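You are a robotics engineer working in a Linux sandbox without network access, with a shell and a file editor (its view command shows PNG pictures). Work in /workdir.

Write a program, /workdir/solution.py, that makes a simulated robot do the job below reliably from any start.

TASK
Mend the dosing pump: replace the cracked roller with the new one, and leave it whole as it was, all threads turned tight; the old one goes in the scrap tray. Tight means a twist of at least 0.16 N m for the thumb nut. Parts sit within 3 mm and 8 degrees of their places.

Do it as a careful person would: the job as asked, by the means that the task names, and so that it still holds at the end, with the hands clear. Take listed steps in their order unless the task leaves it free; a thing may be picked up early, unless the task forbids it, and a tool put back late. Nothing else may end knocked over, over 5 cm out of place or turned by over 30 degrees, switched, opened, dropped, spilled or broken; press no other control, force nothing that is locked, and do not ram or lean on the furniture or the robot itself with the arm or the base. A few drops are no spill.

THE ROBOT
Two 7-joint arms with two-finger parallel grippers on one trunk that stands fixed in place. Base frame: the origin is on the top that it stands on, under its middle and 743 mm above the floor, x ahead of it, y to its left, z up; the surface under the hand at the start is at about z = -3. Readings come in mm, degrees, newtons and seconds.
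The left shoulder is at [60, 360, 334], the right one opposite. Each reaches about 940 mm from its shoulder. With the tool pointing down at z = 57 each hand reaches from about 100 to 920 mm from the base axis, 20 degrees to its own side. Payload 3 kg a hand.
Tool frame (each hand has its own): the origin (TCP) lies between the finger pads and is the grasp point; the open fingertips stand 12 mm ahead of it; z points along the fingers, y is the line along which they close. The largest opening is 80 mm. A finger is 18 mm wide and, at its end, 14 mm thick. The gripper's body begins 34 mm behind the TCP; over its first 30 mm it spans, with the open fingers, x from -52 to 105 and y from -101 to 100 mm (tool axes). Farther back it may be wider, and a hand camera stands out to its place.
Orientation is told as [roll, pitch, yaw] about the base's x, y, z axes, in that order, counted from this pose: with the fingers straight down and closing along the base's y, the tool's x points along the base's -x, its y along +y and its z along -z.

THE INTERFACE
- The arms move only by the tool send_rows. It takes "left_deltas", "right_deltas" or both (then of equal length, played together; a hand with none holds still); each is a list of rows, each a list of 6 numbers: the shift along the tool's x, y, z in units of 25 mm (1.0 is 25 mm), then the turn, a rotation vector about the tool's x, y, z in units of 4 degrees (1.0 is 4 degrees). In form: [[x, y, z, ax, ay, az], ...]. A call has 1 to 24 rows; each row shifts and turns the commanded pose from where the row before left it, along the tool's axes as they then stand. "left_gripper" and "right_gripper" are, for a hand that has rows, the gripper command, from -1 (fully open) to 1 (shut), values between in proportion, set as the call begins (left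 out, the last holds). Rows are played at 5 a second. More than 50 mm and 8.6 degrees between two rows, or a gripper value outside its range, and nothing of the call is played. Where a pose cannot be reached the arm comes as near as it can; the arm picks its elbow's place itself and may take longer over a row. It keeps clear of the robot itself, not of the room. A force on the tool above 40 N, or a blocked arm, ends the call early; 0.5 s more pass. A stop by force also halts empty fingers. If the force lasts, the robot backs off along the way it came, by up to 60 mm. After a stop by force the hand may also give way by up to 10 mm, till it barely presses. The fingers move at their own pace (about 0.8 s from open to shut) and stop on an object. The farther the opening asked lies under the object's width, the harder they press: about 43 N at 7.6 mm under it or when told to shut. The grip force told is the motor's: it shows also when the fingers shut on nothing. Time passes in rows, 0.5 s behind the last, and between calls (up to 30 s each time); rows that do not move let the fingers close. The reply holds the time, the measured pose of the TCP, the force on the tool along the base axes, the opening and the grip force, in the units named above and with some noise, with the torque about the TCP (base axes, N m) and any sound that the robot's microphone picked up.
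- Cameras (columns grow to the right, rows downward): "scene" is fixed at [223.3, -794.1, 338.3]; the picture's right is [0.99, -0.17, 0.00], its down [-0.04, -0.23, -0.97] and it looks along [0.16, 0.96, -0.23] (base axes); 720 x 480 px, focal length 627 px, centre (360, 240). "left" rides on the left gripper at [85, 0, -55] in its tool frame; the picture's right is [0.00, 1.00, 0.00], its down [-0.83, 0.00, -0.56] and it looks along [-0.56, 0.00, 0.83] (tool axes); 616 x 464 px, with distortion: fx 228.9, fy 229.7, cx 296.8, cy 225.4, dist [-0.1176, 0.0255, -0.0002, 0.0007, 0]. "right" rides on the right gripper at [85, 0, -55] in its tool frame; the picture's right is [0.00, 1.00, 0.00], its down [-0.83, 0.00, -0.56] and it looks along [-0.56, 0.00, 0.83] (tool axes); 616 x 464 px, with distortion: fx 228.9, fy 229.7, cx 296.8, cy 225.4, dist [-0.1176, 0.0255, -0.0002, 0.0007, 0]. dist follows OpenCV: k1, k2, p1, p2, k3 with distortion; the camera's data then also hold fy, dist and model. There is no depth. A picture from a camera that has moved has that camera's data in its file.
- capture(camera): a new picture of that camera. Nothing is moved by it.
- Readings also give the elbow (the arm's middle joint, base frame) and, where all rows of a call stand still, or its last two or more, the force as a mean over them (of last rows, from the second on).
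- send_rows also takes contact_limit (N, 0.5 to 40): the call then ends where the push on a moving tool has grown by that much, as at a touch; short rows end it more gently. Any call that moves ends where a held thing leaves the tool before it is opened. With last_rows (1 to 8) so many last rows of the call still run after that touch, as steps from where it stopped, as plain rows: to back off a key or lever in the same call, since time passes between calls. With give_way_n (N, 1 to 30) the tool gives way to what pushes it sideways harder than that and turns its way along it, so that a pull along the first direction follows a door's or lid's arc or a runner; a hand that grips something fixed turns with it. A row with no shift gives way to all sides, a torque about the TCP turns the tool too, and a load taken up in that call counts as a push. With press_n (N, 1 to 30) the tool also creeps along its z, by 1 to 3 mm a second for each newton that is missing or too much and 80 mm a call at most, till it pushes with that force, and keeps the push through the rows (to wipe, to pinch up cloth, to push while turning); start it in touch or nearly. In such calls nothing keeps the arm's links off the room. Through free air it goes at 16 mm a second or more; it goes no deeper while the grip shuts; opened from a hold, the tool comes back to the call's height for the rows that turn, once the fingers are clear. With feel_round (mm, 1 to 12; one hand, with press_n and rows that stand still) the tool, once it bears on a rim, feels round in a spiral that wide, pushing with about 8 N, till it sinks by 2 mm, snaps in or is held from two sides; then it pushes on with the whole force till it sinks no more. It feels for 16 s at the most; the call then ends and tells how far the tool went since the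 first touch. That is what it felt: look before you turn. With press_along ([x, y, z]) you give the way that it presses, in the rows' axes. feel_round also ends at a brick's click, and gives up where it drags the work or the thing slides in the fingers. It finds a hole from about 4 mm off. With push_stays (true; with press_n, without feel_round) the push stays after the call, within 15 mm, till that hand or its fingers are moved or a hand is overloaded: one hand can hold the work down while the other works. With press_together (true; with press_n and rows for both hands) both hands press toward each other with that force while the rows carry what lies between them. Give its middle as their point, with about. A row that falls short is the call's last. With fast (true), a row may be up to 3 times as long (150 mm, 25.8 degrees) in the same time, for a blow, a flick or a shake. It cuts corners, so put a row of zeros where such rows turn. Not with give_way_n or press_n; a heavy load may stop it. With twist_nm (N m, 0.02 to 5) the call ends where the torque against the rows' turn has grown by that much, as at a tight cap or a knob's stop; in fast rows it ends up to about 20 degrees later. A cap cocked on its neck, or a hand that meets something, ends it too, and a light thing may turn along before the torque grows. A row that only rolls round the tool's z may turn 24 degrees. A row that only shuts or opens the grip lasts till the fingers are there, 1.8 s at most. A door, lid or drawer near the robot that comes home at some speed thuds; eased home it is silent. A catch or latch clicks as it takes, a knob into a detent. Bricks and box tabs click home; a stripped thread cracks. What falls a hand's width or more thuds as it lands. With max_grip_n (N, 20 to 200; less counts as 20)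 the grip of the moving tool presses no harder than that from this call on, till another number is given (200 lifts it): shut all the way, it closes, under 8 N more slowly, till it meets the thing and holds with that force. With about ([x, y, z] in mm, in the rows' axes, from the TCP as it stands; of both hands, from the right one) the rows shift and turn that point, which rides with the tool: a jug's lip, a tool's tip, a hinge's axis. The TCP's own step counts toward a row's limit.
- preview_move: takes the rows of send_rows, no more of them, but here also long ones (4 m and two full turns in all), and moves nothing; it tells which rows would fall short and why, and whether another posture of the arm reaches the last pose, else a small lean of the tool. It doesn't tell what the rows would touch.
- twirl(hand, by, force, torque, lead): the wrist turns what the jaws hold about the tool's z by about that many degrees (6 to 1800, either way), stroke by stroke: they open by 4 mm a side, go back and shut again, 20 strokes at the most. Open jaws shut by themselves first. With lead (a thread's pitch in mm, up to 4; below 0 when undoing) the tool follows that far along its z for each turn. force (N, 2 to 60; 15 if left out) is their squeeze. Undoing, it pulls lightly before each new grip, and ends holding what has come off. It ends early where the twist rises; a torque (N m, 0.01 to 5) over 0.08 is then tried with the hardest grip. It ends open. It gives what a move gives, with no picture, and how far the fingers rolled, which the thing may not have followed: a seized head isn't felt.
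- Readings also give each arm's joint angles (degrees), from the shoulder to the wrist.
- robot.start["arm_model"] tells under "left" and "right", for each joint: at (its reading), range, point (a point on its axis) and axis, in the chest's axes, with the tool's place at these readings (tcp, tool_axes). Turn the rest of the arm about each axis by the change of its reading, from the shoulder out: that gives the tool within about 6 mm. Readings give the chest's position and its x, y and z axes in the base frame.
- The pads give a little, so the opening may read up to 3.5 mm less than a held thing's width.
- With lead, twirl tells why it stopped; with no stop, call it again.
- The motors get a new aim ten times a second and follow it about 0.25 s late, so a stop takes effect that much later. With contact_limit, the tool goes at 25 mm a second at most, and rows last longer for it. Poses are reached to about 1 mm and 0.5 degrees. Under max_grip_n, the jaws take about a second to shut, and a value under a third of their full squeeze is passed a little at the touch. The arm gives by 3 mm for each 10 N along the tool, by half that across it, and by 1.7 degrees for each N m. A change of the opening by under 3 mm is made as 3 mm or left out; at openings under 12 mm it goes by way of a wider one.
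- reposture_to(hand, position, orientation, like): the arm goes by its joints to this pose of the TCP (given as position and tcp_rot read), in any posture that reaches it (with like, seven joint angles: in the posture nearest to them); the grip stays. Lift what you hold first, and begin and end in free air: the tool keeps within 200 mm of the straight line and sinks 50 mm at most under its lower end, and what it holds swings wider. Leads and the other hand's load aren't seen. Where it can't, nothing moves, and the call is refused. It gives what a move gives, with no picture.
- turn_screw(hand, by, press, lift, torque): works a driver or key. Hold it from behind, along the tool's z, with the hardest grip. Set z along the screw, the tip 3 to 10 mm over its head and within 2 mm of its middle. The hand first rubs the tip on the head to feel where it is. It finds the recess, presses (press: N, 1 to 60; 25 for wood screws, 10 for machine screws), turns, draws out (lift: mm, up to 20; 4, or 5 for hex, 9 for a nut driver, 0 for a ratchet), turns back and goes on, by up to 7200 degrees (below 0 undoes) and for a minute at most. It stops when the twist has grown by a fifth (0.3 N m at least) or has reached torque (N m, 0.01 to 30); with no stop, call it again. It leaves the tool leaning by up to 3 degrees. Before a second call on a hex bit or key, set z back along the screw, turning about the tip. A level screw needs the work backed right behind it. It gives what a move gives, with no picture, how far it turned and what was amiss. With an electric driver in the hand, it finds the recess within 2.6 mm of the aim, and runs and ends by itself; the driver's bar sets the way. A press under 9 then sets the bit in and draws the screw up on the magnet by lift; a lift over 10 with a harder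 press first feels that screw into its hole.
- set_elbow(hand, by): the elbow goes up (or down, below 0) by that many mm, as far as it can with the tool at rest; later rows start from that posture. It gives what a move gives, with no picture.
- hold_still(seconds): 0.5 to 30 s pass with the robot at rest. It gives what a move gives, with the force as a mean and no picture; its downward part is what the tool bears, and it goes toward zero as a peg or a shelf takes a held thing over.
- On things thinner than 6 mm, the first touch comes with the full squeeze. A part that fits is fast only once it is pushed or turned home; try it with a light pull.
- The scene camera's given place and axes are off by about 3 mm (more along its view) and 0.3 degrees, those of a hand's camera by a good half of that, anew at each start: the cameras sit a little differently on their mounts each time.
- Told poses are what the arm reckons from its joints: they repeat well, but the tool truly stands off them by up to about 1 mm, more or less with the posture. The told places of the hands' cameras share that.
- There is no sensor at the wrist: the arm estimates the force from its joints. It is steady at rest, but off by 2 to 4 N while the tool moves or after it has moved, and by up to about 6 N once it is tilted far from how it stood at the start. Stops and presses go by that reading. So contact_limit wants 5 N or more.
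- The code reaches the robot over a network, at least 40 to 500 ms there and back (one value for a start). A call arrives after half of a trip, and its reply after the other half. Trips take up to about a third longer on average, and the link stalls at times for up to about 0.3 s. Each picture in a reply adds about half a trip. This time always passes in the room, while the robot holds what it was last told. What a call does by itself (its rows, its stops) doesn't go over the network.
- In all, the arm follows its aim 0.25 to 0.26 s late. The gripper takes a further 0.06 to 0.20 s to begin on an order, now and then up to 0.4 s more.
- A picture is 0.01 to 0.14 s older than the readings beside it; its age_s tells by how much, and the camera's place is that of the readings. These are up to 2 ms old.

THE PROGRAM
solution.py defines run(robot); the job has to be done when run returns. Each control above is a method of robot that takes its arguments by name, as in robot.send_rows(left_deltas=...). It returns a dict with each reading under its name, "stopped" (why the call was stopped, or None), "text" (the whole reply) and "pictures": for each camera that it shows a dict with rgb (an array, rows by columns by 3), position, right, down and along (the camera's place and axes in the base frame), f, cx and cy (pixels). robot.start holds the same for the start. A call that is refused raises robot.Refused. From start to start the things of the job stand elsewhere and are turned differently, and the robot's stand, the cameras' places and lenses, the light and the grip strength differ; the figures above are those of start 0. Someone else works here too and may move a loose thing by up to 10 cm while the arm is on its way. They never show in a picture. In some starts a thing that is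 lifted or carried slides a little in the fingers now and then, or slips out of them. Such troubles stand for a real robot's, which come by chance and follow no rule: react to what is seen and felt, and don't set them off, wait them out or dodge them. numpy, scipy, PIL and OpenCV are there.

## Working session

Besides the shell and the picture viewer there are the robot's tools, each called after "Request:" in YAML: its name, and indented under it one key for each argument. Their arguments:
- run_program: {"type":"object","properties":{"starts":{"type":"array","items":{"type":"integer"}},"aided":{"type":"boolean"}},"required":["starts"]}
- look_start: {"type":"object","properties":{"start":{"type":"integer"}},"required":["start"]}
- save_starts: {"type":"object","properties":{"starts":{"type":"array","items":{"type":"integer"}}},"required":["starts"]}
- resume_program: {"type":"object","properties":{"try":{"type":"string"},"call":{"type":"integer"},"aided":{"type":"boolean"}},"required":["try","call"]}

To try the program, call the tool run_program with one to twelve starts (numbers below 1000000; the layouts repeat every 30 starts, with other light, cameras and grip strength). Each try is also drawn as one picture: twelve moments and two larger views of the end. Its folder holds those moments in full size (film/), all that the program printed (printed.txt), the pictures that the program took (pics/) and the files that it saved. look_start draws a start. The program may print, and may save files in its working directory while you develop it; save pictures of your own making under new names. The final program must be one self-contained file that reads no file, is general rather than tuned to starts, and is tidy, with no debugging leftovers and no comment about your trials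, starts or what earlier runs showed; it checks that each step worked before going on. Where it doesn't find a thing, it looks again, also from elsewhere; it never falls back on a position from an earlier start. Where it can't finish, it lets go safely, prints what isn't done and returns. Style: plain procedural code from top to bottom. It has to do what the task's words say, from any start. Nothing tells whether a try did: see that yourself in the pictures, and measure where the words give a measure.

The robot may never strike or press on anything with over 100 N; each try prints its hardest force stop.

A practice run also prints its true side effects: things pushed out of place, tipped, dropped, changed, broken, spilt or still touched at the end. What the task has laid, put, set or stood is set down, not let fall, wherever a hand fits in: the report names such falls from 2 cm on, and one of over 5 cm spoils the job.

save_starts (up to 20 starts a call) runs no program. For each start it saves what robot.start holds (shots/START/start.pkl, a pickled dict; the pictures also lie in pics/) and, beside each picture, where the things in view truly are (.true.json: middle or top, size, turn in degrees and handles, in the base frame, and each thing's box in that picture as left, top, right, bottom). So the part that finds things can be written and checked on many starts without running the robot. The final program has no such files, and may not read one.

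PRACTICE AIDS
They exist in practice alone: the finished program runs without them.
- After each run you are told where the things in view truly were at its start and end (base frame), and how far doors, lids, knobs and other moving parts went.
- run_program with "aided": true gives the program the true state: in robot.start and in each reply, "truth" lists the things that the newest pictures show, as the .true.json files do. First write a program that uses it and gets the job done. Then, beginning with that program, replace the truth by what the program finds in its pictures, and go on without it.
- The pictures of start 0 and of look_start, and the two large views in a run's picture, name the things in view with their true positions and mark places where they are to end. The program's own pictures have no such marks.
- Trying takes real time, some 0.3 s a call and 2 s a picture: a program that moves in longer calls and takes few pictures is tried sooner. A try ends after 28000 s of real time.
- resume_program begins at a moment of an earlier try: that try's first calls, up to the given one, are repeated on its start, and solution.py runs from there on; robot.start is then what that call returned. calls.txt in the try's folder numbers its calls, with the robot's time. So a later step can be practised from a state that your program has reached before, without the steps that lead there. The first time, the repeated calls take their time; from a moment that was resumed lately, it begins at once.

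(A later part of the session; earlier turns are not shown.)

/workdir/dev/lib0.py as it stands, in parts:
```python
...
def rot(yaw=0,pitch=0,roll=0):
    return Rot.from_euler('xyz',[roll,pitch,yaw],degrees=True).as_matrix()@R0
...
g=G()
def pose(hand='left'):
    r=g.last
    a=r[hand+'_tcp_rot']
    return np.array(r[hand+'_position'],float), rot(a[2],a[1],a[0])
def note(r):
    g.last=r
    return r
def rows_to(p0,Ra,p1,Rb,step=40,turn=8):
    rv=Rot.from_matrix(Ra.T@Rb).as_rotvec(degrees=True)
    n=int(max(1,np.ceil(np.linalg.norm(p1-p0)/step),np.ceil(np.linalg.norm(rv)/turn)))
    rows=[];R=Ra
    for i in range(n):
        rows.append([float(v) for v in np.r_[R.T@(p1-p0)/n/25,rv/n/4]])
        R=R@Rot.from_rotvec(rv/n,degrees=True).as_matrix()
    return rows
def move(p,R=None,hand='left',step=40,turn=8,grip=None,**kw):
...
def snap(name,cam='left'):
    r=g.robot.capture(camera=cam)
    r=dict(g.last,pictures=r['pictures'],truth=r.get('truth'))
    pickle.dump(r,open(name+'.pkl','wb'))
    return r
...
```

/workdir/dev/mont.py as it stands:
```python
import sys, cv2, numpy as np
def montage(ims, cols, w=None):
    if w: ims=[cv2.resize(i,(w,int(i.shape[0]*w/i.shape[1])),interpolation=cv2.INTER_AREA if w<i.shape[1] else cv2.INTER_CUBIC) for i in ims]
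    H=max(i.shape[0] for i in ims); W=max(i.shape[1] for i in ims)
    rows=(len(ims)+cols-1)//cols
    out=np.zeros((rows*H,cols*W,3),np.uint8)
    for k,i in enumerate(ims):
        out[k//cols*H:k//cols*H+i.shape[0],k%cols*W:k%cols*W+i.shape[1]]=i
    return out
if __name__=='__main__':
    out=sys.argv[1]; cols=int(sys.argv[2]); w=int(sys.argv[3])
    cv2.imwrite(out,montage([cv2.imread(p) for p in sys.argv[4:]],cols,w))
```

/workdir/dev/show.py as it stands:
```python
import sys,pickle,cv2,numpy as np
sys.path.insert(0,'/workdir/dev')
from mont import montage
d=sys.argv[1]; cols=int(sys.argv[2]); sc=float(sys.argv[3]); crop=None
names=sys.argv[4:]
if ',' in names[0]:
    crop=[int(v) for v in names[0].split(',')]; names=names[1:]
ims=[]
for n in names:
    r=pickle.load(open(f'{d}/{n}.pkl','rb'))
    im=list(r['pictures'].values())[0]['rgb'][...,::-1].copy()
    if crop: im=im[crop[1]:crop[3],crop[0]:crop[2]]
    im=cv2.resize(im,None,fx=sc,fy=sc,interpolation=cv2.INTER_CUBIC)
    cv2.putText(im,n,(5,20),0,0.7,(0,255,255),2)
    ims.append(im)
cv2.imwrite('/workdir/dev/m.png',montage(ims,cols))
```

```bash
cd /workdir; cat runs/014_start0/printed.txt | cut -c1-130 | grep -v '^move'
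```

```text
grip 0 -> 28.0 42.9 [362.3, 100.5, 119.9] [-0.6, -4.9, 0.2] [-0.21, -0.05, -0.2] None
  dn [362.3, 100.5, 119.9] [-2.2, -3.88, 2.77] [-0.21, -0.08, -0.22] None [([362.0, 101.0, 86.0], 0)]
  dn [362.3, 100.5, 119.9] [-3.19, -3.14, 5.77] [-0.16, -0.07, -0.21] None [([362.0, 101.0, 86.0], 0)]
  dn [362.3, 100.5, 119.9] [-3.18, -3.15, 5.9] [-0.17, -0.07, -0.13] None [([362.0, 101.0, 86.0], 0)]
  dn [362.3, 100.5, 119.9] [-4.2, -2.35, 9.1] [-0.19, -0.02, -0.16] None [([362.0, 101.0, 86.0], 0)]
  dn [362.3, 100.5, 119.9] [-5.28, -1.49, 12.37] [-0.16, -0.05, -0.21] None [([362.0, 101.0, 86.0], 0)]
  dn [362.3, 100.5, 119.9] [-5.24, -1.5, 12.2] [-0.15, -0.06, -0.13] None [([362.0, 101.0, 86.0], 0)]
  dn [362.3, 100.5, 119.9] [-4.22, -2.38, 8.95] [-0.15, -0.05, -0.13] None [([362.0, 101.0, 86.0], 0)]
  dn [362.3, 100.5, 119.9] [-3.24, -3.2, 5.84] [-0.14, -0.11, -0.13] None [([362.0, 101.0, 86.0], 0)]
  dn [362.3, 100.5, 119.9] [-2.15, -4.02, 2.59] [-0.18, -0.1, -0.22] None [([362.0, 101.0, 86.0], 0)]
  dn [362.3, 100.5, 119.9] [-1.16, -4.76, 0.18] [-0.17, -0.1, -0.2] None [([362.0, 101.0, 86.0], 0)]
  dn [362.2, 100.5, 119.9] [-0.03, -5.6, -2.95] [-0.17, -0.13, -0.12] None [([362.0, 101.0, 86.0], 0)]
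  dn [362.2, 100.5, 119.9] [2.26, -7.17, -9.29] [-0.12, -0.14, -0.2] None [([362.0, 101.0, 86.0], 0)]
  dn [362.2, 100.5, 119.9] [3.43, -7.89, -12.37] [-0.19, -0.15, -0.24] None [([362.0, 101.0, 86.0], 0)]
  dn [362.4, 101.6, 124.7] [-0.84, -1.14, -0.44] [-0.19, -0.27, -0.08] None [([362.0, 102.0, 90.0], 0)]
  dn [362.1, 100.4, 125.7] [-0.75, -0.56, -0.18] [-0.1, -0.23, -0.08] None [([362.0, 101.0, 91.0], 0)]
  dn [362.3, 100.7, 127.0] [-0.41, -0.99, -0.52] [-0.07, -0.17, -0.1] None [([362.0, 101.0, 93.0], 0)]
  dn [362.3, 100.8, 127.9] [-0.14, -0.63, -0.89] [-0.06, -0.11, -0.11] None [([362.0, 101.0, 94.0], 0)]
  dn [362.1, 100.5, 129.9] [-0.2, -0.11, -0.73] [-0.1, -0.14, -0.01] None [([362.0, 101.0, 95.0], 0)]
  dn [362.0, 101.0, 133.7] [-0.55, -0.42, -1.39] [-0.22, -0.17, 0.01] None [([362.0, 101.0, 99.0], 1)]
  dn [361.7, 101.2, 132.5] [-0.54, -0.19, -0.85] [-0.24, -0.15, 0.02] None [([362.0, 101.0, 98.0], 1)]
  dn [361.9, 101.1, 131.1] [-0.59, 0.18, -1.18] [-0.24, -0.25, 0.04] None [([362.0, 101.0, 97.0], 1)]
  dn [361.9, 101.1, 129.9] [-0.87, 0.31, -1.15] [-0.19, -0.22, 0.03] None [([362.0, 101.0, 96.0], 1)]
  dn [362.0, 101.2, 128.7] [-0.8, 0.06, -1.06] [-0.15, -0.21, 0.02] None [([362.0, 101.0, 94.0], 1)]
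  dn [361.9, 101.2, 127.5] [-0.62, 0.19, -1.17] [-0.14, -0.14, 0.01] None [([362.0, 101.0, 93.0], 1)]
  dn [361.6, 101.0, 126.7] [-0.54, 0.44, -0.45] [-0.11, -0.16, 0.01] None [([362.0, 101.0, 92.0], 1)]
  dn [361.7, 101.2, 125.2] [-0.81, 0.59, -0.4] [-0.11, -0.08, -0.01] None [([362.0, 101.0, 91.0], 1)]
  dn [361.8, 101.1, 124.1] [-0.56, -0.05, -0.33] [-0.04, -0.09, -0.08] None [([362.0, 101.0, 90.0], 1)]
  dn [361.6, 101.1, 122.8] [-0.54, 0.05, -0.03] [-0.08, -0.25, -0.11] None [([362.0, 101.0, 89.0], 1)]
  dn [362.0, 101.0, 121.5] [-0.42, 0.48, -0.47] [-0.11, -0.15, -0.11] None [([362.0, 101.0, 87.0], 1)]
  dn [362.1, 101.0, 121.1] [-0.56, 0.25, 2.53] [-0.05, -0.19, -0.09] None [([362.0, 101.0, 87.0], 1)]
  dn [362.0, 100.7, 120.9] [-0.96, 0.48, 5.9] [0.03, -0.09, -0.05] None [([362.0, 101.0, 87.0], 1)]
  dn [362.4, 100.5, 120.8] [-1.45, 0.89, 8.59] [-0.06, -0.08, -0.07] None [([363.0, 101.0, 87.0], 0)]
  dn [362.4, 100.3, 120.7] [-1.03, 1.15, 10.95] [-0.08, -0.11, -0.06] None [([363.0, 101.0, 87.0], 0)]
  dn [362.5, 100.4, 120.7] [-1.74, 2.01, 14.11] [-0.04, -0.16, -0.08] None [([363.0, 101.0, 86.0], 0)]
  dn [362.4, 100.1, 119.7] [-2.64, 2.48, 15.1] [-0.17, -0.17, 0.01] None [([362.0, 101.0, 86.0], 0)]
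  dn [362.4, 100.1, 119.7] [-2.98, 3.87, 17.92] [-0.2, -0.15, 0.03] None [([362.0, 101.0, 86.0], 0)]
   T pump cover [362.0, 101.0, 86.0] -94.0 0 [46.0, 125.0]
grip 45 -> 44.9 0.1 [362.3, 100.2, 119.6] [-0.7, 0.8, 0.5] [-0.29, -0.23, -0.05] None
   T pump cover [362.0, 101.0, 86.0] -94.0 0 [46.0, 125.0]
grip 0 -> 27.8 43.1 [361.4, 100.2, 118.9] [-1.1, -5.1, 7.1] [-0.1, -0.28, -0.19] None
  dn [363.5, 101.5, 133.8] [-0.45, -1.28, -0.01] [0.04, -0.11, 0.04] None [([365.0, 102.0, 100.0], 1)]
  dn [363.8, 101.5, 132.7] [-0.34, -1.52, 0.4] [0.1, -0.06, 0.0] None [([365.0, 102.0, 99.0], 1)]
  dn [363.6, 101.4, 131.2] [-0.01, -1.23, 0.76] [0.04, -0.05, -0.03] None [([365.0, 102.0, 98.0], 1)]
  dn [363.8, 101.2, 131.0] [0.42, -1.29, 4.35] [0.09, 0.07, 0.02] None [([365.0, 102.0, 98.0], 1)]
  dn [364.4, 101.3, 130.9] [1.14, -1.19, 6.54] [0.19, 0.15, -0.04] None [([365.0, 101.0, 97.0], 0)]
  dn [363.1, 101.5, 127.2] [0.83, -1.67, 1.55] [0.16, -0.07, -0.05] None [([364.0, 102.0, 94.0], 1)]
  dn [363.3, 101.5, 126.2] [0.53, -1.59, 0.46] [0.21, 0.0, 0.02] None [([364.0, 102.0, 93.0], 1)]
  dn [363.2, 101.1, 125.0] [0.61, -1.6, 0.86] [0.14, -0.03, 0.02] None [([364.0, 102.0, 91.0], 1)]
  dn [363.2, 101.4, 123.5] [0.66, -0.99, 0.64] [0.09, 0.12, 0.03] None [([364.0, 102.0, 90.0], 1)]
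  dn [363.0, 101.2, 122.3] [-0.5, -1.68, 0.8] [0.03, 0.19, 0.02] None [([363.0, 101.0, 89.0], 1)]
  dn [363.3, 101.2, 121.1] [0.17, -1.34, 0.37] [0.04, 0.14, -0.04] None [([363.0, 101.0, 88.0], 1)]
  dn [363.3, 101.2, 121.1] [0.21, -1.24, 0.22] [0.03, 0.11, -0.04] None [([363.0, 101.0, 88.0], 1)]
  dn [363.3, 101.4, 120.7] [-1.23, -2.03, 3.86] [-0.03, 0.11, -0.01] None [([364.0, 101.0, 87.0], 1)]
  dn [363.2, 100.9, 120.6] [-1.2, -1.41, 5.95] [0.01, 0.17, -0.06] None [([364.0, 101.0, 87.0], 1)]
  dn [363.3, 100.9, 120.4] [-1.97, -2.34, 8.58] [0.12, 0.22, -0.08] None [([364.0, 101.0, 87.0], 1)]
  dn [361.7, 100.4, 119.0] [-7.29, -4.24, 9.51] [0.16, 0.28, 0.17] None [([362.0, 101.0, 86.0], 0)]
  dn [361.8, 100.4, 119.0] [-9.54, -0.41, 13.29] [0.16, 0.18, 0.17] None [([362.0, 101.0, 86.0], 0)]
  dn [361.7, 100.4, 119.0] [-10.58, 0.55, 16.48] [0.13, 0.29, 0.12] None [([362.0, 101.0, 86.0], 0)]
   T pump cover [362.0, 101.0, 86.0] -94.0 0 [46.0, 125.0]
grip 45 -> 44.8 0.0 [361.5, 100.4, 119.0] [2.1, -0.6, -1.0] [0.06, 0.23, 0.13] None
   T pump cover [362.0, 101.0, 86.0] -94.0 0 [46.0, 125.0]
grip 0 -> 27.8 43.1 [362.8, 100.3, 118.8] [-1.6, -9.0, 3.8] [0.01, 0.08, -0.01] None
  dn [364.7, 101.0, 133.5] [0.05, -1.14, -0.4] [0.12, 0.09, -0.11] None [([364.0, 101.0, 100.0], 1)]
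  dn [364.5, 100.8, 131.9] [-0.01, -1.49, -0.61] [0.07, 0.14, -0.07] None [([364.0, 101.0, 98.0], 1)]
  dn [365.5, 100.7, 131.3] [-0.42, -1.77, -0.69] [0.05, -0.01, -0.13] None [([365.0, 101.0, 98.0], 1)]
  dn [365.5, 100.7, 131.0] [-0.23, -2.27, 2.35] [0.17, 0.07, -0.09] None [([365.0, 101.0, 98.0], 1)]
  dn [365.8, 100.5, 130.8] [-0.12, -2.32, 5.25] [0.3, 0.16, -0.2] None [([365.0, 101.0, 97.0], 0)]
  dn [365.9, 100.2, 130.7] [1.12, -2.33, 7.37] [0.4, 0.13, -0.23] None [([365.0, 101.0, 97.0], 0)]
  dn [366.5, 100.3, 130.4] [1.67, -3.76, 8.99] [0.21, 0.11, -0.13] None [([366.0, 101.0, 97.0], 1)]
  dn [367.2, 99.8, 129.7] [2.57, -2.14, 10.34] [0.25, 0.16, -0.11] None [([366.0, 100.0, 96.0], 1)]
  dn [367.5, 99.9, 129.6] [2.99, -3.26, 11.76] [0.2, 0.18, -0.13] None [([366.0, 100.0, 96.0], 2)]
  dn [367.5, 99.8, 129.5] [4.44, -3.76, 13.94] [0.24, 0.14, -0.16] None [([366.0, 100.0, 96.0], 2)]
  dn [365.0, 101.2, 121.7] [-0.42, -0.33, -0.8] [-0.22, -0.01, -0.06] None [([363.0, 101.0, 88.0], 2)]
  dn [365.1, 101.1, 121.2] [-0.44, 0.02, 1.58] [-0.29, -0.08, -0.09] None [([364.0, 101.0, 88.0], 2)]
  dn [365.0, 100.7, 120.5] [-0.89, 0.29, 3.5] [-0.29, -0.09, -0.1] None [([364.0, 101.0, 87.0], 2)]
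  dn [365.1, 100.5, 120.4] [-1.5, 0.51, 5.0] [-0.21, -0.12, -0.1] None [([364.0, 101.0, 87.0], 2)]
  dn [365.0, 100.3, 120.1] [-2.23, 0.66, 7.47] [-0.1, -0.09, -0.07] None [([364.0, 101.0, 87.0], 2)]
  dn [365.0, 100.5, 120.0] [-4.2, -0.08, 11.09] [-0.15, -0.05, -0.11] None [([364.0, 101.0, 87.0], 2)]
  dn [365.0, 100.2, 120.0] [-4.63, 2.3, 14.36] [-0.03, -0.08, 0.04] None [([364.0, 101.0, 87.0], 1)]
  dn [365.1, 100.3, 119.9] [-6.52, 1.58, 17.67] [-0.1, -0.11, -0.01] None [([364.0, 101.0, 86.0], 1)]
   T pump cover [364.0, 101.0, 86.0] -94.0 1 [46.0, 127.0]
grip 45 -> 44.8 0.1 [364.5, 100.4, 121.0] [-0.1, 0.8, -0.3] [-0.15, 0.02, -0.15] None
   T pump cover [362.0, 101.0, 87.0] -94.0 0 [48.0, 126.0]
grip 0 -> 27.8 43.2 [360.4, 100.4, 118.7] [0.5, -1.2, 9.7] [-0.25, -0.12, -0.17] None
```

```bash
cd /workdir; cat dev/lib0.py > solution.py; cat >> solution.py <<'E'
def run(robot):
    g.robot=robot; note(robot.start)
    P=[330,-330,190]
    move([400,-330,350],hand='right')
    move(P,rot(-9.6),hand='right'); snap('s0','scene')
    move(P,rot(80.4),hand='right'); snap('s1','scene')
    move(P,rot(80.4),hand='right',grip=0.3); 
    move(P,rot(-9.6),hand='right')
    move(P,rot(-99.6),hand='right'); snap('s2','scene')
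    move([400,-450,380],rot(0),hand='right')
    move([330,150,330],rot(0))
    p0,Ra=pose()
    for tgt in ([274,348,15],[236,335,15],[214,258,15],[147,118,15],[228,-324,20],[381,-307,20],[459,396,15],[252,132,70]):
      for yaw in (0,90,180,-90):
        t=np.array(tgt,float); up=t+[0,0,130]
        Rb=rot(yaw)
        rows=rows_to(p0,Ra,up,Rb,400,60)+rows_to(up,Rb,t,Rb,400,60)
        r=robot.preview_move(left_deltas=rows)
        print(tgt,yaw,len(rows),r['text'].replace('\n',' / '))
    print(r)
E
```

```text
(no output)
```

Request:
run_program:
  starts: [0]
  aided: true

```text
start 0: the program ran to its end; ended at 36 s after 43 calls; force stops 0; side effects: none; picture: runs/015_start0/film.png
truly, at the start (base frame, mm): new roller middle [164.0, 62.0, 8.0], turned -17.0 degrees; pump roller middle [370.0, 84.0, 61.0], turned -94.0 degrees; pump roller middle [373.0, 116.0, 61.0], turned -94.0 degrees; rotor plate middle [358.0, 101.0, 79.0], turned -94.0 degrees; thumb nut middle [362.0, 101.0, 93.0], turned -94.0 degrees; pump cover middle [362.0, 101.0, 86.0], turned -94.0 degrees; cracked roller middle [344.0, 102.0, 61.0], turned -94.0 degrees; scrap top [341.0, -178.0, 1.0], turned -97.0 degrees; leaflet middle [631.0, 137.0, 132.0], turned -78.0 degrees; scrap tray middle [341.0, -178.0, 10.0], turned -97.0 degrees
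truly, at the end (base frame, mm): new roller middle [164.0, 62.0, 8.0], turned -17.0 degrees; pump roller middle [370.0, 84.0, 61.0], turned -94.0 degrees; pump roller middle [373.0, 116.0, 61.0], turned -94.0 degrees; rotor plate middle [358.0, 101.0, 79.0], turned -94.0 degrees; thumb nut middle [362.0, 101.0, 93.0], turned -94.0 degrees; pump cover middle [362.0, 101.0, 86.0], turned -94.0 degrees; cracked roller middle [344.0, 102.0, 61.0], turned -94.0 degrees; scrap top [341.0, -178.0, 1.0], turned -97.0 degrees; leaflet middle [631.0, 137.0, 132.0], turned -78.0 degrees
last pose from here; it does with the tool turned by [0.0, 30.0, 0.0] degrees about the base axes)
[381, -307, 20] 0 3 every row is in reach
[381, -307, 20] 90 3 left hand would fall short: row 2, 3 (row 2: the arm would meet the robot's body; short by 36.0 mm and 7.0 degrees; another posture of the arm reaches the last pose)
[381, -307, 20] 180 4 left hand would fall short: row 2, 3, 4 (row 2: the arm would meet the robot's body; short by 54.0 mm and 20.0 degrees; another posture of the arm reaches the last pose)
[381, -307, 20] -90 3 every row is in reach
[459, 396, 15] 0 2 every row is in reach
[459, 396, 15] 90 3 every row is in reach
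[459, 396, 15] 180 4 left hand would fall short: row 3, 4 (row 3: joint 7 at its end (1 is at the shoulder); short by 8.0 mm and 4.0 degrees; another posture of the arm reaches the last pose)
[459, 396, 15] -90 3 every row is in reach
[252, 132, 70] 0 2 every row is in reach
[252, 132, 70] 90 3 every row is in reach
[252, 132, 70] 180 4 left hand would fall short: row 3, 4 (row 3: joint 2, 7 at its end (1 is at the shoulder); short by 44.0 mm and 52.0 degrees; another posture of the arm reaches the last pose)
[252, 132, 70] -90 3 every row is in reach
{'stopped': None, 'text': 'every row is in reach', 'every row is in reach': '', 'truth': [{'name': 'new roller', 'centre': [164.0, 62.0, 8.0], 'size': [20.0, 20.0, 22.0], 'yaw': -17.0, 'tilt': 0, 'foot_top_z': [-3.0, 19.0]}, {'name': 'pump roller', 'centre': [370.0, 84.0, 61.0], 'size': [20.0, 20.0, 22.0], 'yaw': -94.0, 'tilt': 0, 'foot_top_z': [50.0, 72.0]}, {'name': 'pump roller', 'centre': [373.0, 116.0, 61.0], 'size': [20.0, 20.0, 22.0], 'yaw': -94.0, 'tilt': 0, 'foot_top_z': [50.0, 72.0]}, {'name': 'rotor plate', 'centre': [358.0, 101.0, 79.0], 'size': [47.0, 43.0, 15.0], 'yaw': -94.0, 'tilt': 0, 'foot_top_z': [72.0, 87.0]}, {'name': 'thumb nut', 'centre': [362.0, 101.0, 93.0], 'size': [29.0, 29.0, 15.0], 'yaw': -94.0, 'tilt': 0, 'foot_top_z': [85.0, 100.0]}, {'name': 'pump cover', 'centre': [362.0, 101.0, 86.0], 'size': [90.0, 90.0, 78.0], 'yaw': -94.0, 'tilt': 0, 'foot_top_z': [46.0, 125.0]}, {'name': 'cracked roller', 'centre': [344.0, 102.0, 61.0], 'size': [20.0, 20.0, 22.0], 'yaw': -94.0, 'tilt': 0, 'foot_top_z': [50.0, 72.0]}, {'name': 'scrap', 'top': [341.0, -178.0, 1.0], 'size': [110.0, 91.0], 'yaw': -97.0}, {'name': 'leaflet', 'centre': [631.0, 137.0, 132.0], 'size': [427.0, 196.0, 270.0], 'yaw': -78.0, 'tilt':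 0, 'foot_top_z': [-3.0, 267.0]}], 'pictures': {}}
```

```bash
cd /workdir; cat runs/015_start0/printed.txt | cut -c1-420 | grep -v '^move'; python3 dev/show.py runs/015_start0 3 1.8 200,0,560,400 s0 s1 s2
```

```text
[274, 348, 15] 0 2 left hand would fall short: row 1, 2 (row 1: joint 4 at its end (1 is at the shoulder); short by 92.0 mm and 0.0 degrees; another posture of the arm reaches the last pose)
[274, 348, 15] 90 3 left hand would fall short: row 2, 3 (row 2: the arm would meet the robot's body; short by 91.0 mm and 30.0 degrees; another posture of the arm reaches the last pose)
[274, 348, 15] 180 4 left hand would fall short: row 3, 4 (row 3: the arm would meet the robot's body; short by 91.0 mm and 59.0 degrees; another posture of the arm reaches the last pose)
[274, 348, 15] -90 3 left hand would fall short: row 2, 3 (row 2: joint 4 at its end (1 is at the shoulder); short by 92.0 mm and 30.0 degrees; another posture of the arm reaches the last pose)
[236, 335, 15] 0 2 left hand would fall short: row 1, 2 (row 1: joint 2, 4 at its end (1 is at the shoulder); short by 111.0 mm and 0.0 degrees; no clear posture reaches the last pose from here; it does with the tool turned by [0.0, 30.0, 0.0] degrees about the base axes)
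[236, 335, 15] 90 3 left hand would fall short: row 2, 3 (row 2: joint 2, 4 at its end (1 is at the shoulder); short by 111.0 mm and 36.0 degrees; no clear posture reaches the last pose from here; it does with the tool turned by [0.0, 30.0, 0.0] degrees about the base axes)
[236, 335, 15] 180 4 left hand would fall short: row 2, 3, 4 (row 2: joint 2, 4 at its end (1 is at the shoulder); short by 18.0 mm and 11.0 degrees; another posture of the arm reaches the last pose)
[236, 335, 15] -90 3 left hand would fall short: row 2, 3 (row 2: joint 2, 4 at its end (1 is at the shoulder); short by 111.0 mm and 36.0 degrees; no clear posture reaches the last pose from here; it does with the tool turned by [0.0, 30.0, 0.0] degrees about the base axes)
[214, 258, 15] 0 2 left hand would fall short: row 1, 2 (row 1: joint 2, 4 at its end (1 is at the shoulder); short by 85.0 mm and 0.0 degrees; no clear posture reaches the last pose from here; it does with the tool turned by [0.0, 15.0, 0.0] degrees about the base axes)
[214, 258, 15] 90 3 left hand would fall short: row 2, 3 (row 2: joint 2, 4 at its end (1 is at the shoulder); short by 85.0 mm and 31.0 degrees; no clear posture reaches the last pose from here; it does with the tool turned by [0.0, 15.0, 0.0] degrees about the base axes)
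[214, 258, 15] 180 4 left hand would fall short: row 3, 4 (row 3: joint 2, 4 at its end (1 is at the shoulder); short by 84.0 mm and 60.0 degrees; another posture of the arm reaches the last pose)
[214, 258, 15] -90 3 left hand would fall short: row 2, 3 (row 2: joint 2, 4 at its end (1 is at the shoulder); short by 86.0 mm and 31.0 degrees; no clear posture reaches the last pose from here; it does with the tool turned by [0.0, 15.0, 0.0] degrees about the base axes)
[147, 118, 15] 0 2 every row is in reach
[147, 118, 15] 90 3 every row is in reach
[147, 118, 15] 180 4 left hand would fall short: row 2, 3, 4 (row 2: joint 2, 7 at its end (1 is at the shoulder); short by 7.0 mm and 4.0 degrees; another posture of the arm reaches the last pose)
[147, 118, 15] -90 3 every row is in reach
[228, -324, 20] 0 3 left hand would fall short: row 2, 3 (row 2: the arm would meet the other arm; short by 11.0 mm and 0.0 degrees; no clear posture reaches the last pose from here; it does with the tool turned by [-21.0, 21.0, 0.0] degrees about the base axes)
[228, -324, 20] 90 3 left hand would fall short: row 2, 3 (row 2: the arm would meet the robot's body; short by 87.0 mm and 16.0 degrees; no clear posture reaches the last pose from here; it does with the tool turned by [0.0, 30.0, 0.0] degrees about the base axes)
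[228, -324, 20] 180 4 left hand would fall short: row 2, 3, 4 (row 2: the arm would meet the robot's body; short by 77.0 mm and 27.0 degrees; another posture of the arm reaches the last pose)
[228, -324, 20] -90 3 left hand would fall short: row 2, 3 (row 2: the arm would meet the other arm; short by 7.0 mm and 1.0 degrees; no clear posture reaches the last pose from here; it does with the tool turned by [0.0, 30.0, 0.0] degrees about the base axes)
[381, -307, 20] 0 3 every row is in reach
[381, -307, 20] 90 3 left hand would fall short: row 2, 3 (row 2: the arm would meet the robot's body; short by 36.0 mm and 7.0 degrees; another posture of the arm reaches the last pose)
[381, -307, 20] 180 4 left hand would fall short: row 2, 3, 4 (row 2: the arm would meet the robot's body; short by 54.0 mm and 20.0 degrees; another posture of the arm reaches the last pose)
[381, -307, 20] -90 3 every row is in reach
[459, 396, 15] 0 2 every row is in reach
[459, 396, 15] 90 3 every row is in reach
[459, 396, 15] 180 4 left hand would fall short: row 3, 4 (row 3: joint 7 at its end (1 is at the shoulder); short by 8.0 mm and 4.0 degrees; another posture of the arm reaches the last pose)
[459, 396, 15] -90 3 every row is in reach
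[252, 132, 70] 0 2 every row is in reach
[252, 132, 70] 90 3 every row is in reach
[252, 132, 70] 180 4 left hand would fall short: row 3, 4 (row 3: joint 2, 7 at its end (1 is at the shoulder); short by 44.0 mm and 52.0 degrees; another posture of the arm reaches the last pose)
[252, 132, 70] -90 3 every row is in reach
{'stopped': None, 'text': 'every row is in reach', 'every row is in reach': '', 'truth': [{'name': 'new roller', 'centre': [164.0, 62.0, 8.0], 'size': [20.0, 20.0, 22.0], 'yaw': -17.0, 'tilt': 0, 'foot_top_z': [-3.0, 19.0]}, {'name': 'pump roller', 'centre': [370.0, 84.0, 61.0], 'size': [20.0, 20.0, 22.0], 'yaw': -94.0, 'tilt': 0, 'foot_top_z': [50.0, 72.0]}, {'name': 'pump roller', 'centre': [373.0, 116.0, 61.0], 's
```

View /workdir/dev/m.png

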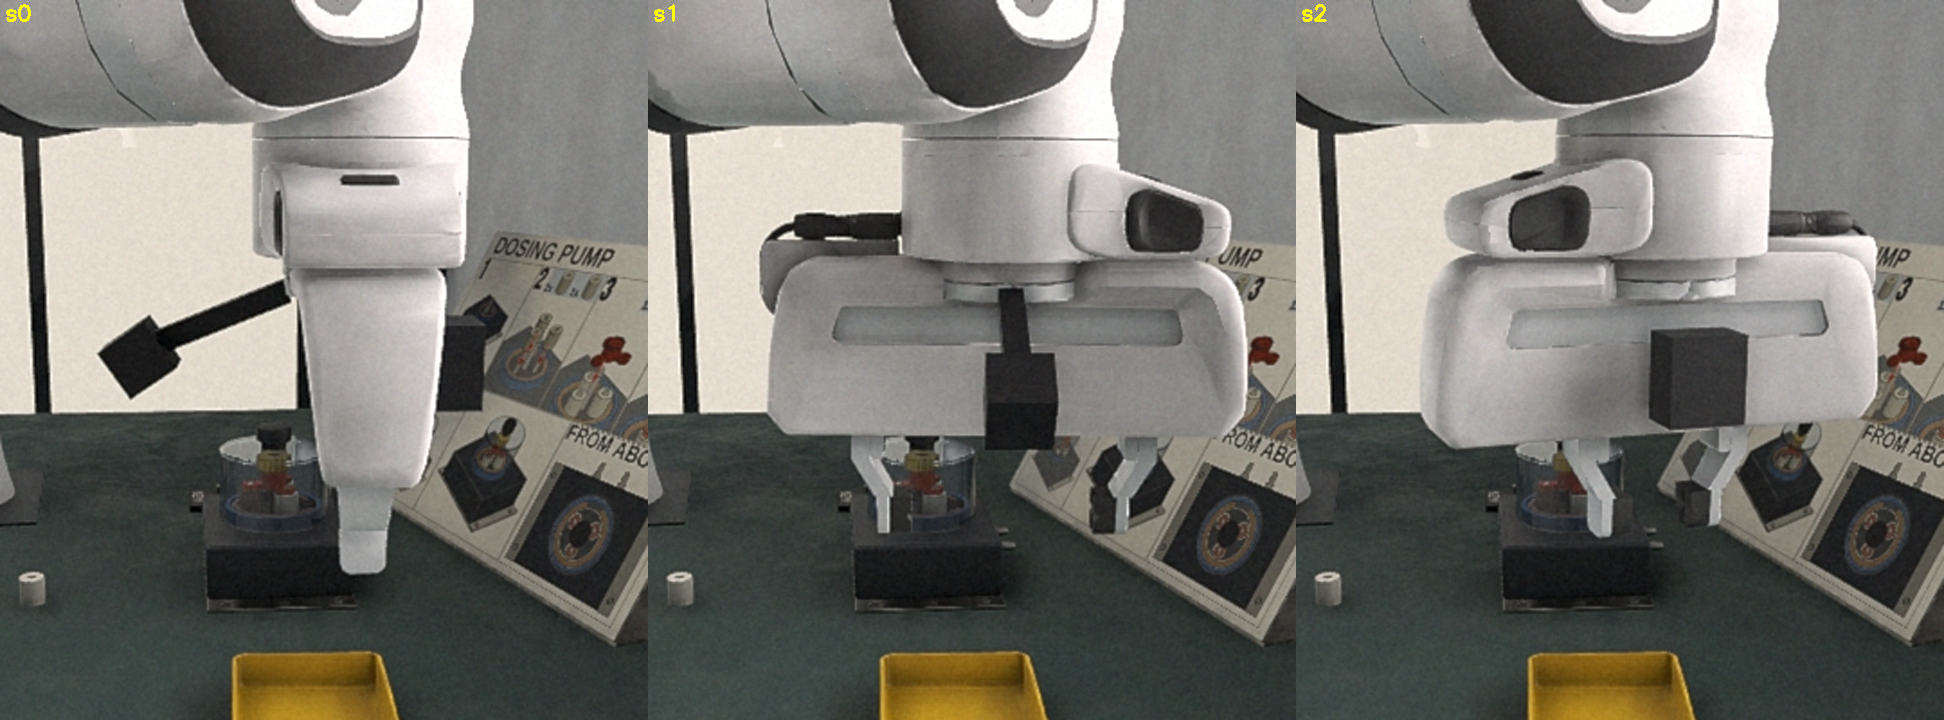

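```bash
cd /workdir; cat > dev/geo.py <<'E'
import numpy as np, cv2, pickle, itertools
from scipy.spatial.transform import Rotation as Rot
R0=np.diag([-1.,1.,-1.])
def rpy(a): return Rot.from_euler('xyz',a,degrees=True).as_matrix()@R0
def proj(pic,P):
    P=np.atleast_2d(P)-pic['position']
    x=P@pic['right']/(P@pic['along']); y=P@pic['down']/(P@pic['along'])
    if 'dist' in pic:
        k1,k2,p1,p2,k3=pic['dist']; r=x*x+y*y; d=1+k1*r+k2*r*r+k3*r**3
        x,y=x*d+2*p1*x*y+p2*(r+2*x*x), y*d+p1*(r+2*y*y)+2*p2*x*y
    return np.c_[pic['f']*x+pic['cx'],pic.get('fy',pic['f'])*y+pic['cy']]
def box(lo,hi):
    c=np.array(list(itertools.product(*zip(lo,hi))),float)
    return [np.linspace(c[i],c[j],8) for i in range(8) for j in range(i) if (c[i]!=c[j]).sum()==1]
def circ(c,r,n=60):
    a=np.linspace(0,2*np.pi,n); return np.c_[c[0]+r*np.cos(a),c[1]+r*np.sin(a),np.full(n,c[2])]
def draw(im,pic,lines,sc,off=(0,0),col=(0,255,0)):
    for l in lines:
        uv=(proj(pic,l)-off+0.5)*sc-0.5
        cv2.polylines(im,[np.round(uv*16).astype(np.int32)],False,col,1,cv2.LINE_AA,4)
def load(p):
    r=pickle.load(open(p,'rb')); return r,list(r['pictures'].values())[0]
def crop(pic,b,sc): return cv2.resize(pic['rgb'][b[1]:b[3],b[0]:b[2],::-1],None,fx=sc,fy=sc,interpolation=cv2.INTER_CUBIC).copy()
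E
python3 - <<'E'
import sys; sys.path.insert(0,'dev')
from geo import *; from mont import montage
ims=[]
for n in ('s0','s1','s2'):
    r,pic=load(f'runs/015_start0/{n}.pkl'); b=(230,60,570,340); sc=1.9
    im=crop(pic,b,sc); p=np.array(r['right_position']); R=rpy(r['right_tcp_rot'])
    L=box((-20,-101,-37),(20,100,-38))+box((-32,-101,-112),(32,100,-60))+box((-52,-15,-85),(-25,15,-45))+box((72,-13,-70),(105,13,-34))+box((-45,-45,-170),(45,45,-112))
    draw(im,pic,[l@R.T+p for l in L],sc,b[:2]); ims.append(im)
for d,n,b,sc in (('004','b0',(180,80,420,280),2.7),('004','a4',(180,40,420,240),2.7),('007','r2',(180,60,420,300),2.7)):
    r,pic=load(f'runs/{d}_start0/{n}.pkl'); im=crop(pic,b,sc)
    c=np.array([362,101,-3.]); Rz=Rot.from_euler('z',-4,degrees=True).as_matrix()
    L=box((-60,-75,2),(60,75,49.5))+box((-60,-88,0),(60,88,2))+[circ((0,0,60),41),circ((0,0,49.5),41),circ((0,0,60),37)]
    draw(im,pic,[l@Rz.T+c for l in L],sc,b[:2]); ims.append(im)
cv2.imwrite('dev/m.png',montage(ims,3))
E
```

```text
(no output)
```

View /workdir/dev/m.png

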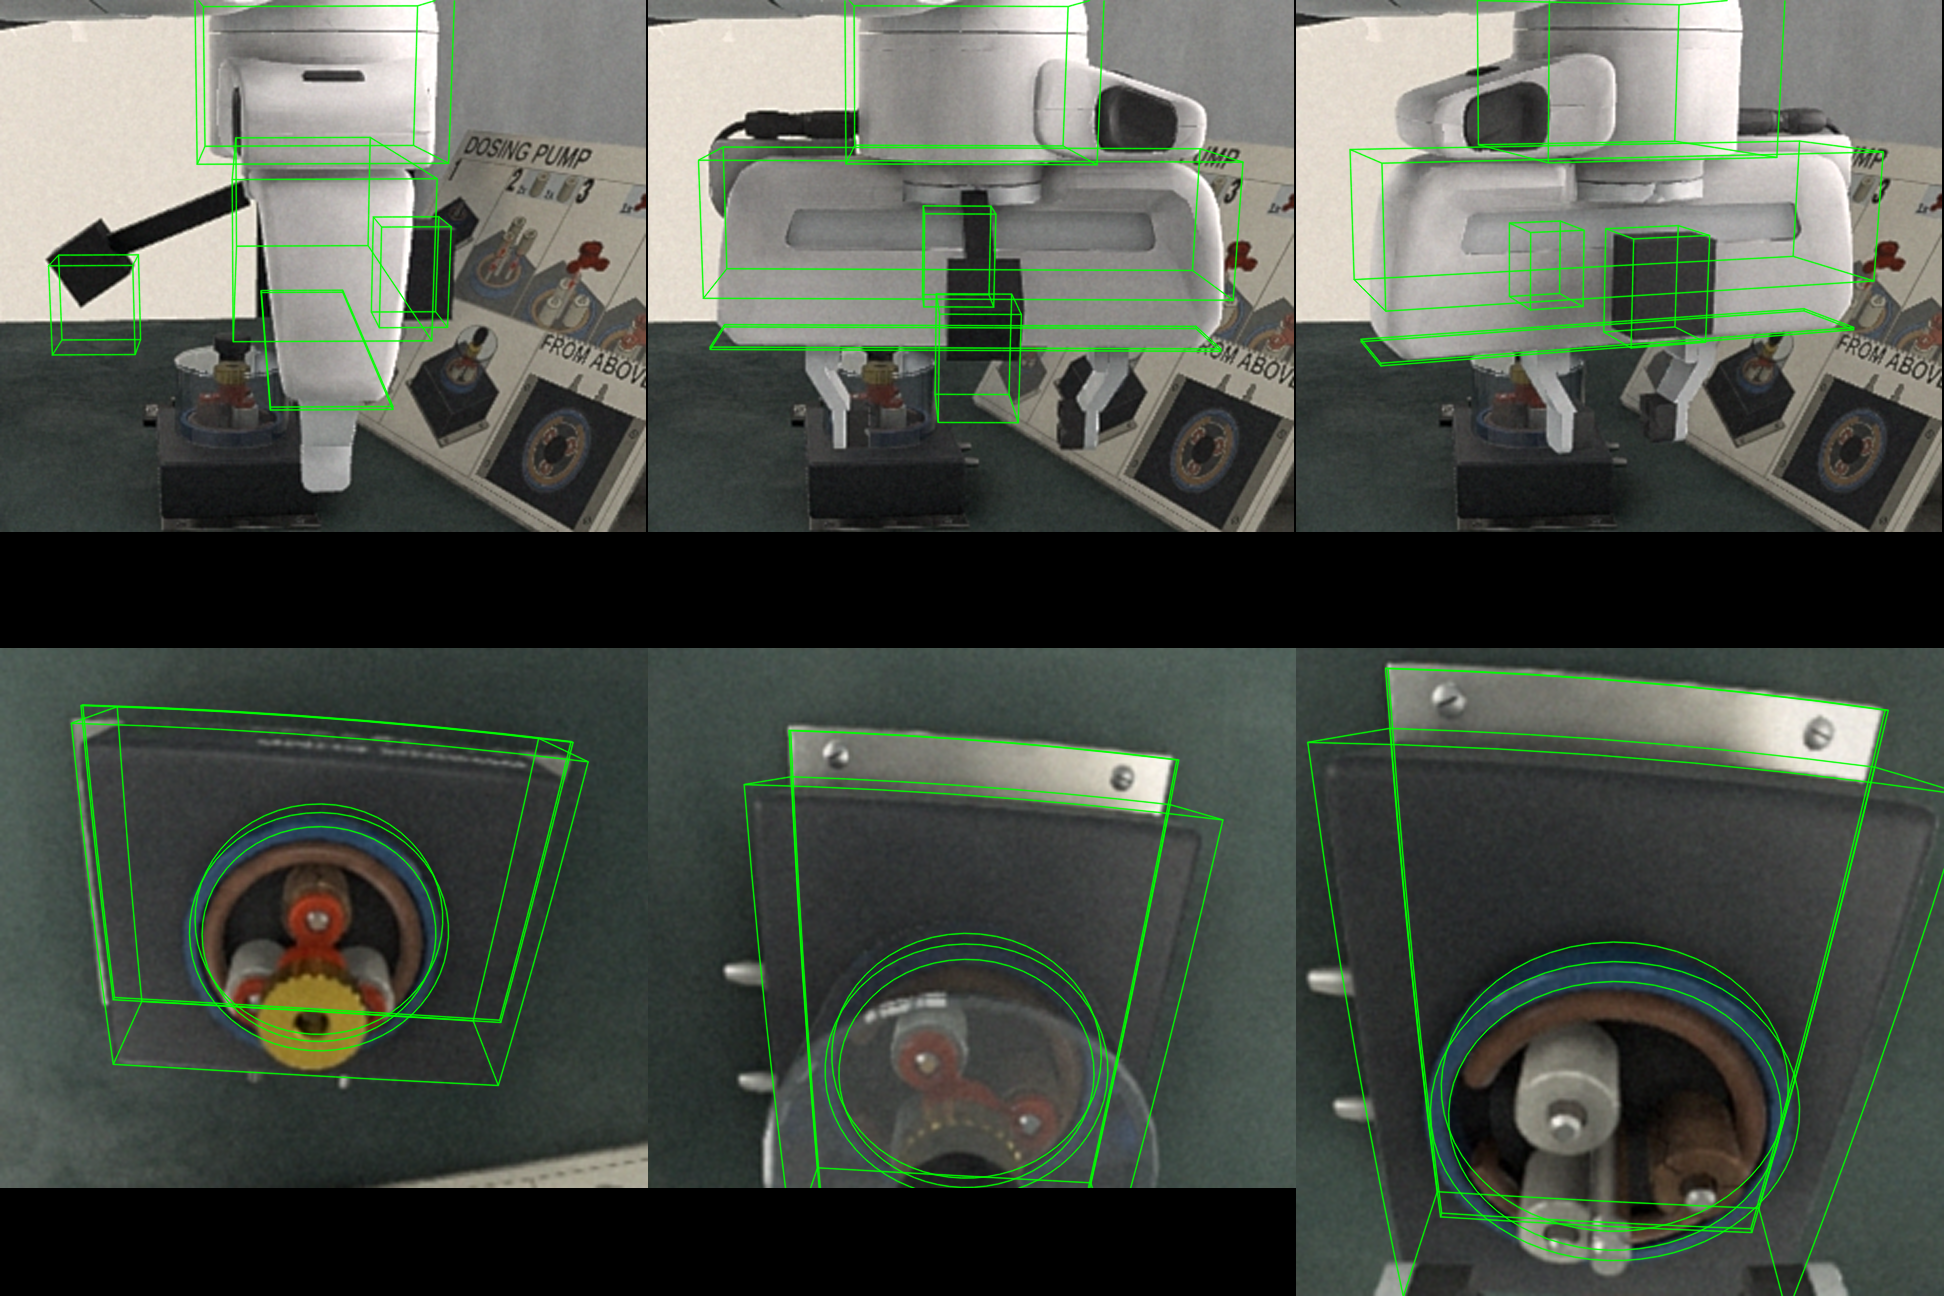

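```bash
cd /workdir; cat > dev/lib1.py <<'E'
import pickle
from types import SimpleNamespace
import cv2
import numpy as np
from scipy.spatial.transform import Rotation

DOWN = np.diag([-1.0, 1.0, -1.0])
UP = np.array([0.0, 0.0, 1.0])
S = SimpleNamespace()

def axes(yaw, pitch=0.0):
    return Rotation.from_euler('ZY', [yaw, pitch], degrees=True).as_matrix() @ DOWN

def measured(hand='left'):
    R = Rotation.from_euler('xyz', S.reply[hand + '_tcp_rot'], degrees=True).as_matrix() @ DOWN
    return np.array(S.reply[hand + '_position'], float), R

def path_rows(poses):
    rows = []
    for (p0, R0), (p1, R1) in zip(poses, poses[1:]):
        turn = Rotation.from_matrix(R0.T @ R1).as_rotvec(degrees=True)
        rows.append([float(v) for v in np.r_[R0.T @ (p1 - p0) / 25, turn / 4]])
    return rows

def note(r, what=''):
    S.reply = r
    ex=[l for l in r['text'].split('\n') if not l.startswith(('left_','right_','chest','clock','left joints','right joints'))]
    print('%6.1f'%r['clock'],what,r['left_position'],r['left_tcp_rot'],'F',r.get('left_mean force',r['left_contact_force']),'w',r['left_width'],r['left_gripper_force'],[round(j) for j in r['left_joint angles']],ex or '')
    return r

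def move(p, yaw=None, pitch=None, step=35.0, **opts):
    p=np.array(p,float)
    yaw = S.yaw if yaw is None else yaw
    pitch = S.pitch if pitch is None else pitch
    n = int(max(1, np.ceil(np.linalg.norm(p - S.p) / step), np.ceil(np.hypot(yaw - S.yaw, pitch - S.pitch) / 7.5)))
    way = [(S.p + (p - S.p) * t, axes(S.yaw + (yaw - S.yaw) * t, S.pitch + (pitch - S.pitch) * t)) for t in np.linspace(0, 1, n + 1)]
    way[0] = (S.p, S.R)
    rows = path_rows(way)
    S.p, S.R, S.yaw, S.pitch = p, axes(yaw, pitch), yaw, pitch
    for i in range(0, n, 24):
        r = note(S.robot.send_rows(left_deltas=rows[i:i + 24], **opts),'move '+str(np.round(p,1)))
        if r['stopped']:
            S.p, S.R = measured()
            return r['stopped']
    if np.linalg.norm(measured()[0]-p)>3: print('   SHORT', measured()[0]-p)

def jaws(width, **opts):
    note(S.robot.send_rows(left_deltas=[[0] * 6], left_gripper=float(np.clip(1 - width / 40, -1, 1)), **opts),'jaws')
    return S.reply['left_width']

def snap(name, cam='left'):
    r = S.robot.capture(camera=cam)
    pickle.dump(dict(S.reply, pictures=r['pictures'], truth=r.get('truth')), open(name + '.pkl', 'wb'))
    S.reply['truth']=r.get('truth')
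    for t in r.get('truth') or []: S.T[t['name']]=t

def tr(*names):
    for t in S.reply['truth']:
        S.T[t['name']]=t
        if t['name'] in names: print('         T',t['name'],t['centre'],t['yaw'],t['tilt'],t['foot_top_z'],'rel',np.round(np.array(t['centre'])-S.reply['left_position'],1))

def begin(robot):
    S.robot=robot; S.reply=robot.start; S.T={}
    tr()
    S.p,S.R=measured(); S.yaw=0.;S.pitch=0.
    p,R=measured('right')
    q=np.array([350,-560,520.]); up=p+[0,0,60]
    way=[(p,R),((p+up)/2,R)]+[(up+(q-up)*t,R) for t in np.linspace(0,1,19)]
    note(robot.send_rows(right_deltas=path_rows(way)),'park'); print(S.reply['right_position'])
E
cat dev/lib1.py > solution.py; cat >> solution.py <<'E'
def run(robot):
    begin(robot)
    move(S.p+[0,0,30])
    move([400,200,340],0,20); snap('s0')
    move([400,-100,340],0,20); snap('s1')
    move([520,50,345],0,20); snap('s2')
    move([330,50,300],0,0); snap('s3')
    c=np.array(S.T['thumb nut']['centre']); top=S.T['pump cover']['foot_top_z'][1]; s=S.T['pump cover']['size'][0]/90; tab=top-128*s
    yaw=S.T['thumb nut']['yaw']+90
    at=lambda dx,dy,z: np.array([c[0]+dx,c[1]+dy,z])
    move(at(60,0,top+50),0,0,left_gripper=-0.25); snap('k0')
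    move(at(0,0,top+30),-60); snap('k1')
    move(at(0,0,top+30),0); snap('k2')
    move(at(0,0,top+3))
    move(at(0,0,top-12),step=1.5,contact_limit=6); print('touch',S.reply['left_position'][2]-12-top,s)
    move(S.p+[0,0,1.5]); snap('k3')
    w=jaws(0); p0=measured()[0]; tr('pump cover'); snap('k4')
    move(S.p+[0,0,15],step=2); tr('pump cover')
    move(S.p+[0,0,55],step=12); tr('pump cover')
    n=S.T['new roller']['centre'] if 'new roller' in S.T else [0,0,0]
    R=Rotation.from_euler('z',yaw,degrees=True).as_matrix()
    spots=[at(0,0,0)+R@v for v in ([0,-153,0],[-70,-150,0],[-115,-100,0])]
    q=[v for v in spots if np.hypot(*(v-n)[:2])>75][0]
    if move([q[0],q[1],S.p[2]],step=20): return
    tr('pump cover'); snap('k5')
    zt=p0[2]-49.5*s
    if move([q[0],q[1],zt+10],step=15): return
    tr('pump cover')
    move([q[0],q[1],zt-10],step=2,contact_limit=6); tr('pump cover'); pq=measured()[0]; print('base height',(p0[2]-pq[2])/s)
    jaws(50); move(pq+[0,0,35]); snap('c0'); move([q[0],q[1],top+40]); snap('c1')
    nt=top-25*s
    move(at(0,0,nt+30),0); snap('h0')
    move(at(60,0,nt+30),0); snap('h1')
    move(at(0,0,nt+30),-80); snap('h2')
    move(at(0,0,nt+30),-160); snap('h3')
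    move(at(0,0,nt+30),0)
    n=np.array(S.T['new roller']['centre'])
    d=n[:2]-[60,360]; far=np.linalg.norm(d); t=n[:2]+d/far*max(0,310-far)
    move([t[0],t[1],tab+130],0,0); snap('r0'); tr('new roller')
    move(at(0,0,nt+40),0,0)
    move([q[0],q[1],nt+40]); snap('c2'); tr('pump cover')
    k=S.T['pump cover']['centre']
    move([k[0],k[1],pq[2]+35]); move([k[0],k[1],pq[2]],step=5,contact_limit=8); jaws(0); tr('pump cover')
    if move([k[0],k[1],p0[2]+70],step=15): return
    if move(at(0,0,p0[2]+70),step=20): return
    tr('pump cover'); snap('c3')
    if move(at(0,0,p0[2]+15),step=15): return
    move(at(0,0,p0[2]-5),step=1.5,contact_limit=8); tr('pump cover'); print('rest',measured()[0][2]-p0[2])
    jaws(40); jaws(0)
    for i in range(4):
        note(robot.send_rows(left_deltas=[[0,0,0.04,0,0,0],[0,0,0.04,0,0,0],[0]*6,[0]*6]),'push'); S.p=S.p-[0,0,2]
    move(S.p+[0,0,7]); print('home',measured()[0][2]-p0[2])
    jaws(50); tr('pump cover'); move(at(0,0,top+30)); snap('k6')
E
```

```text
(no output)
```

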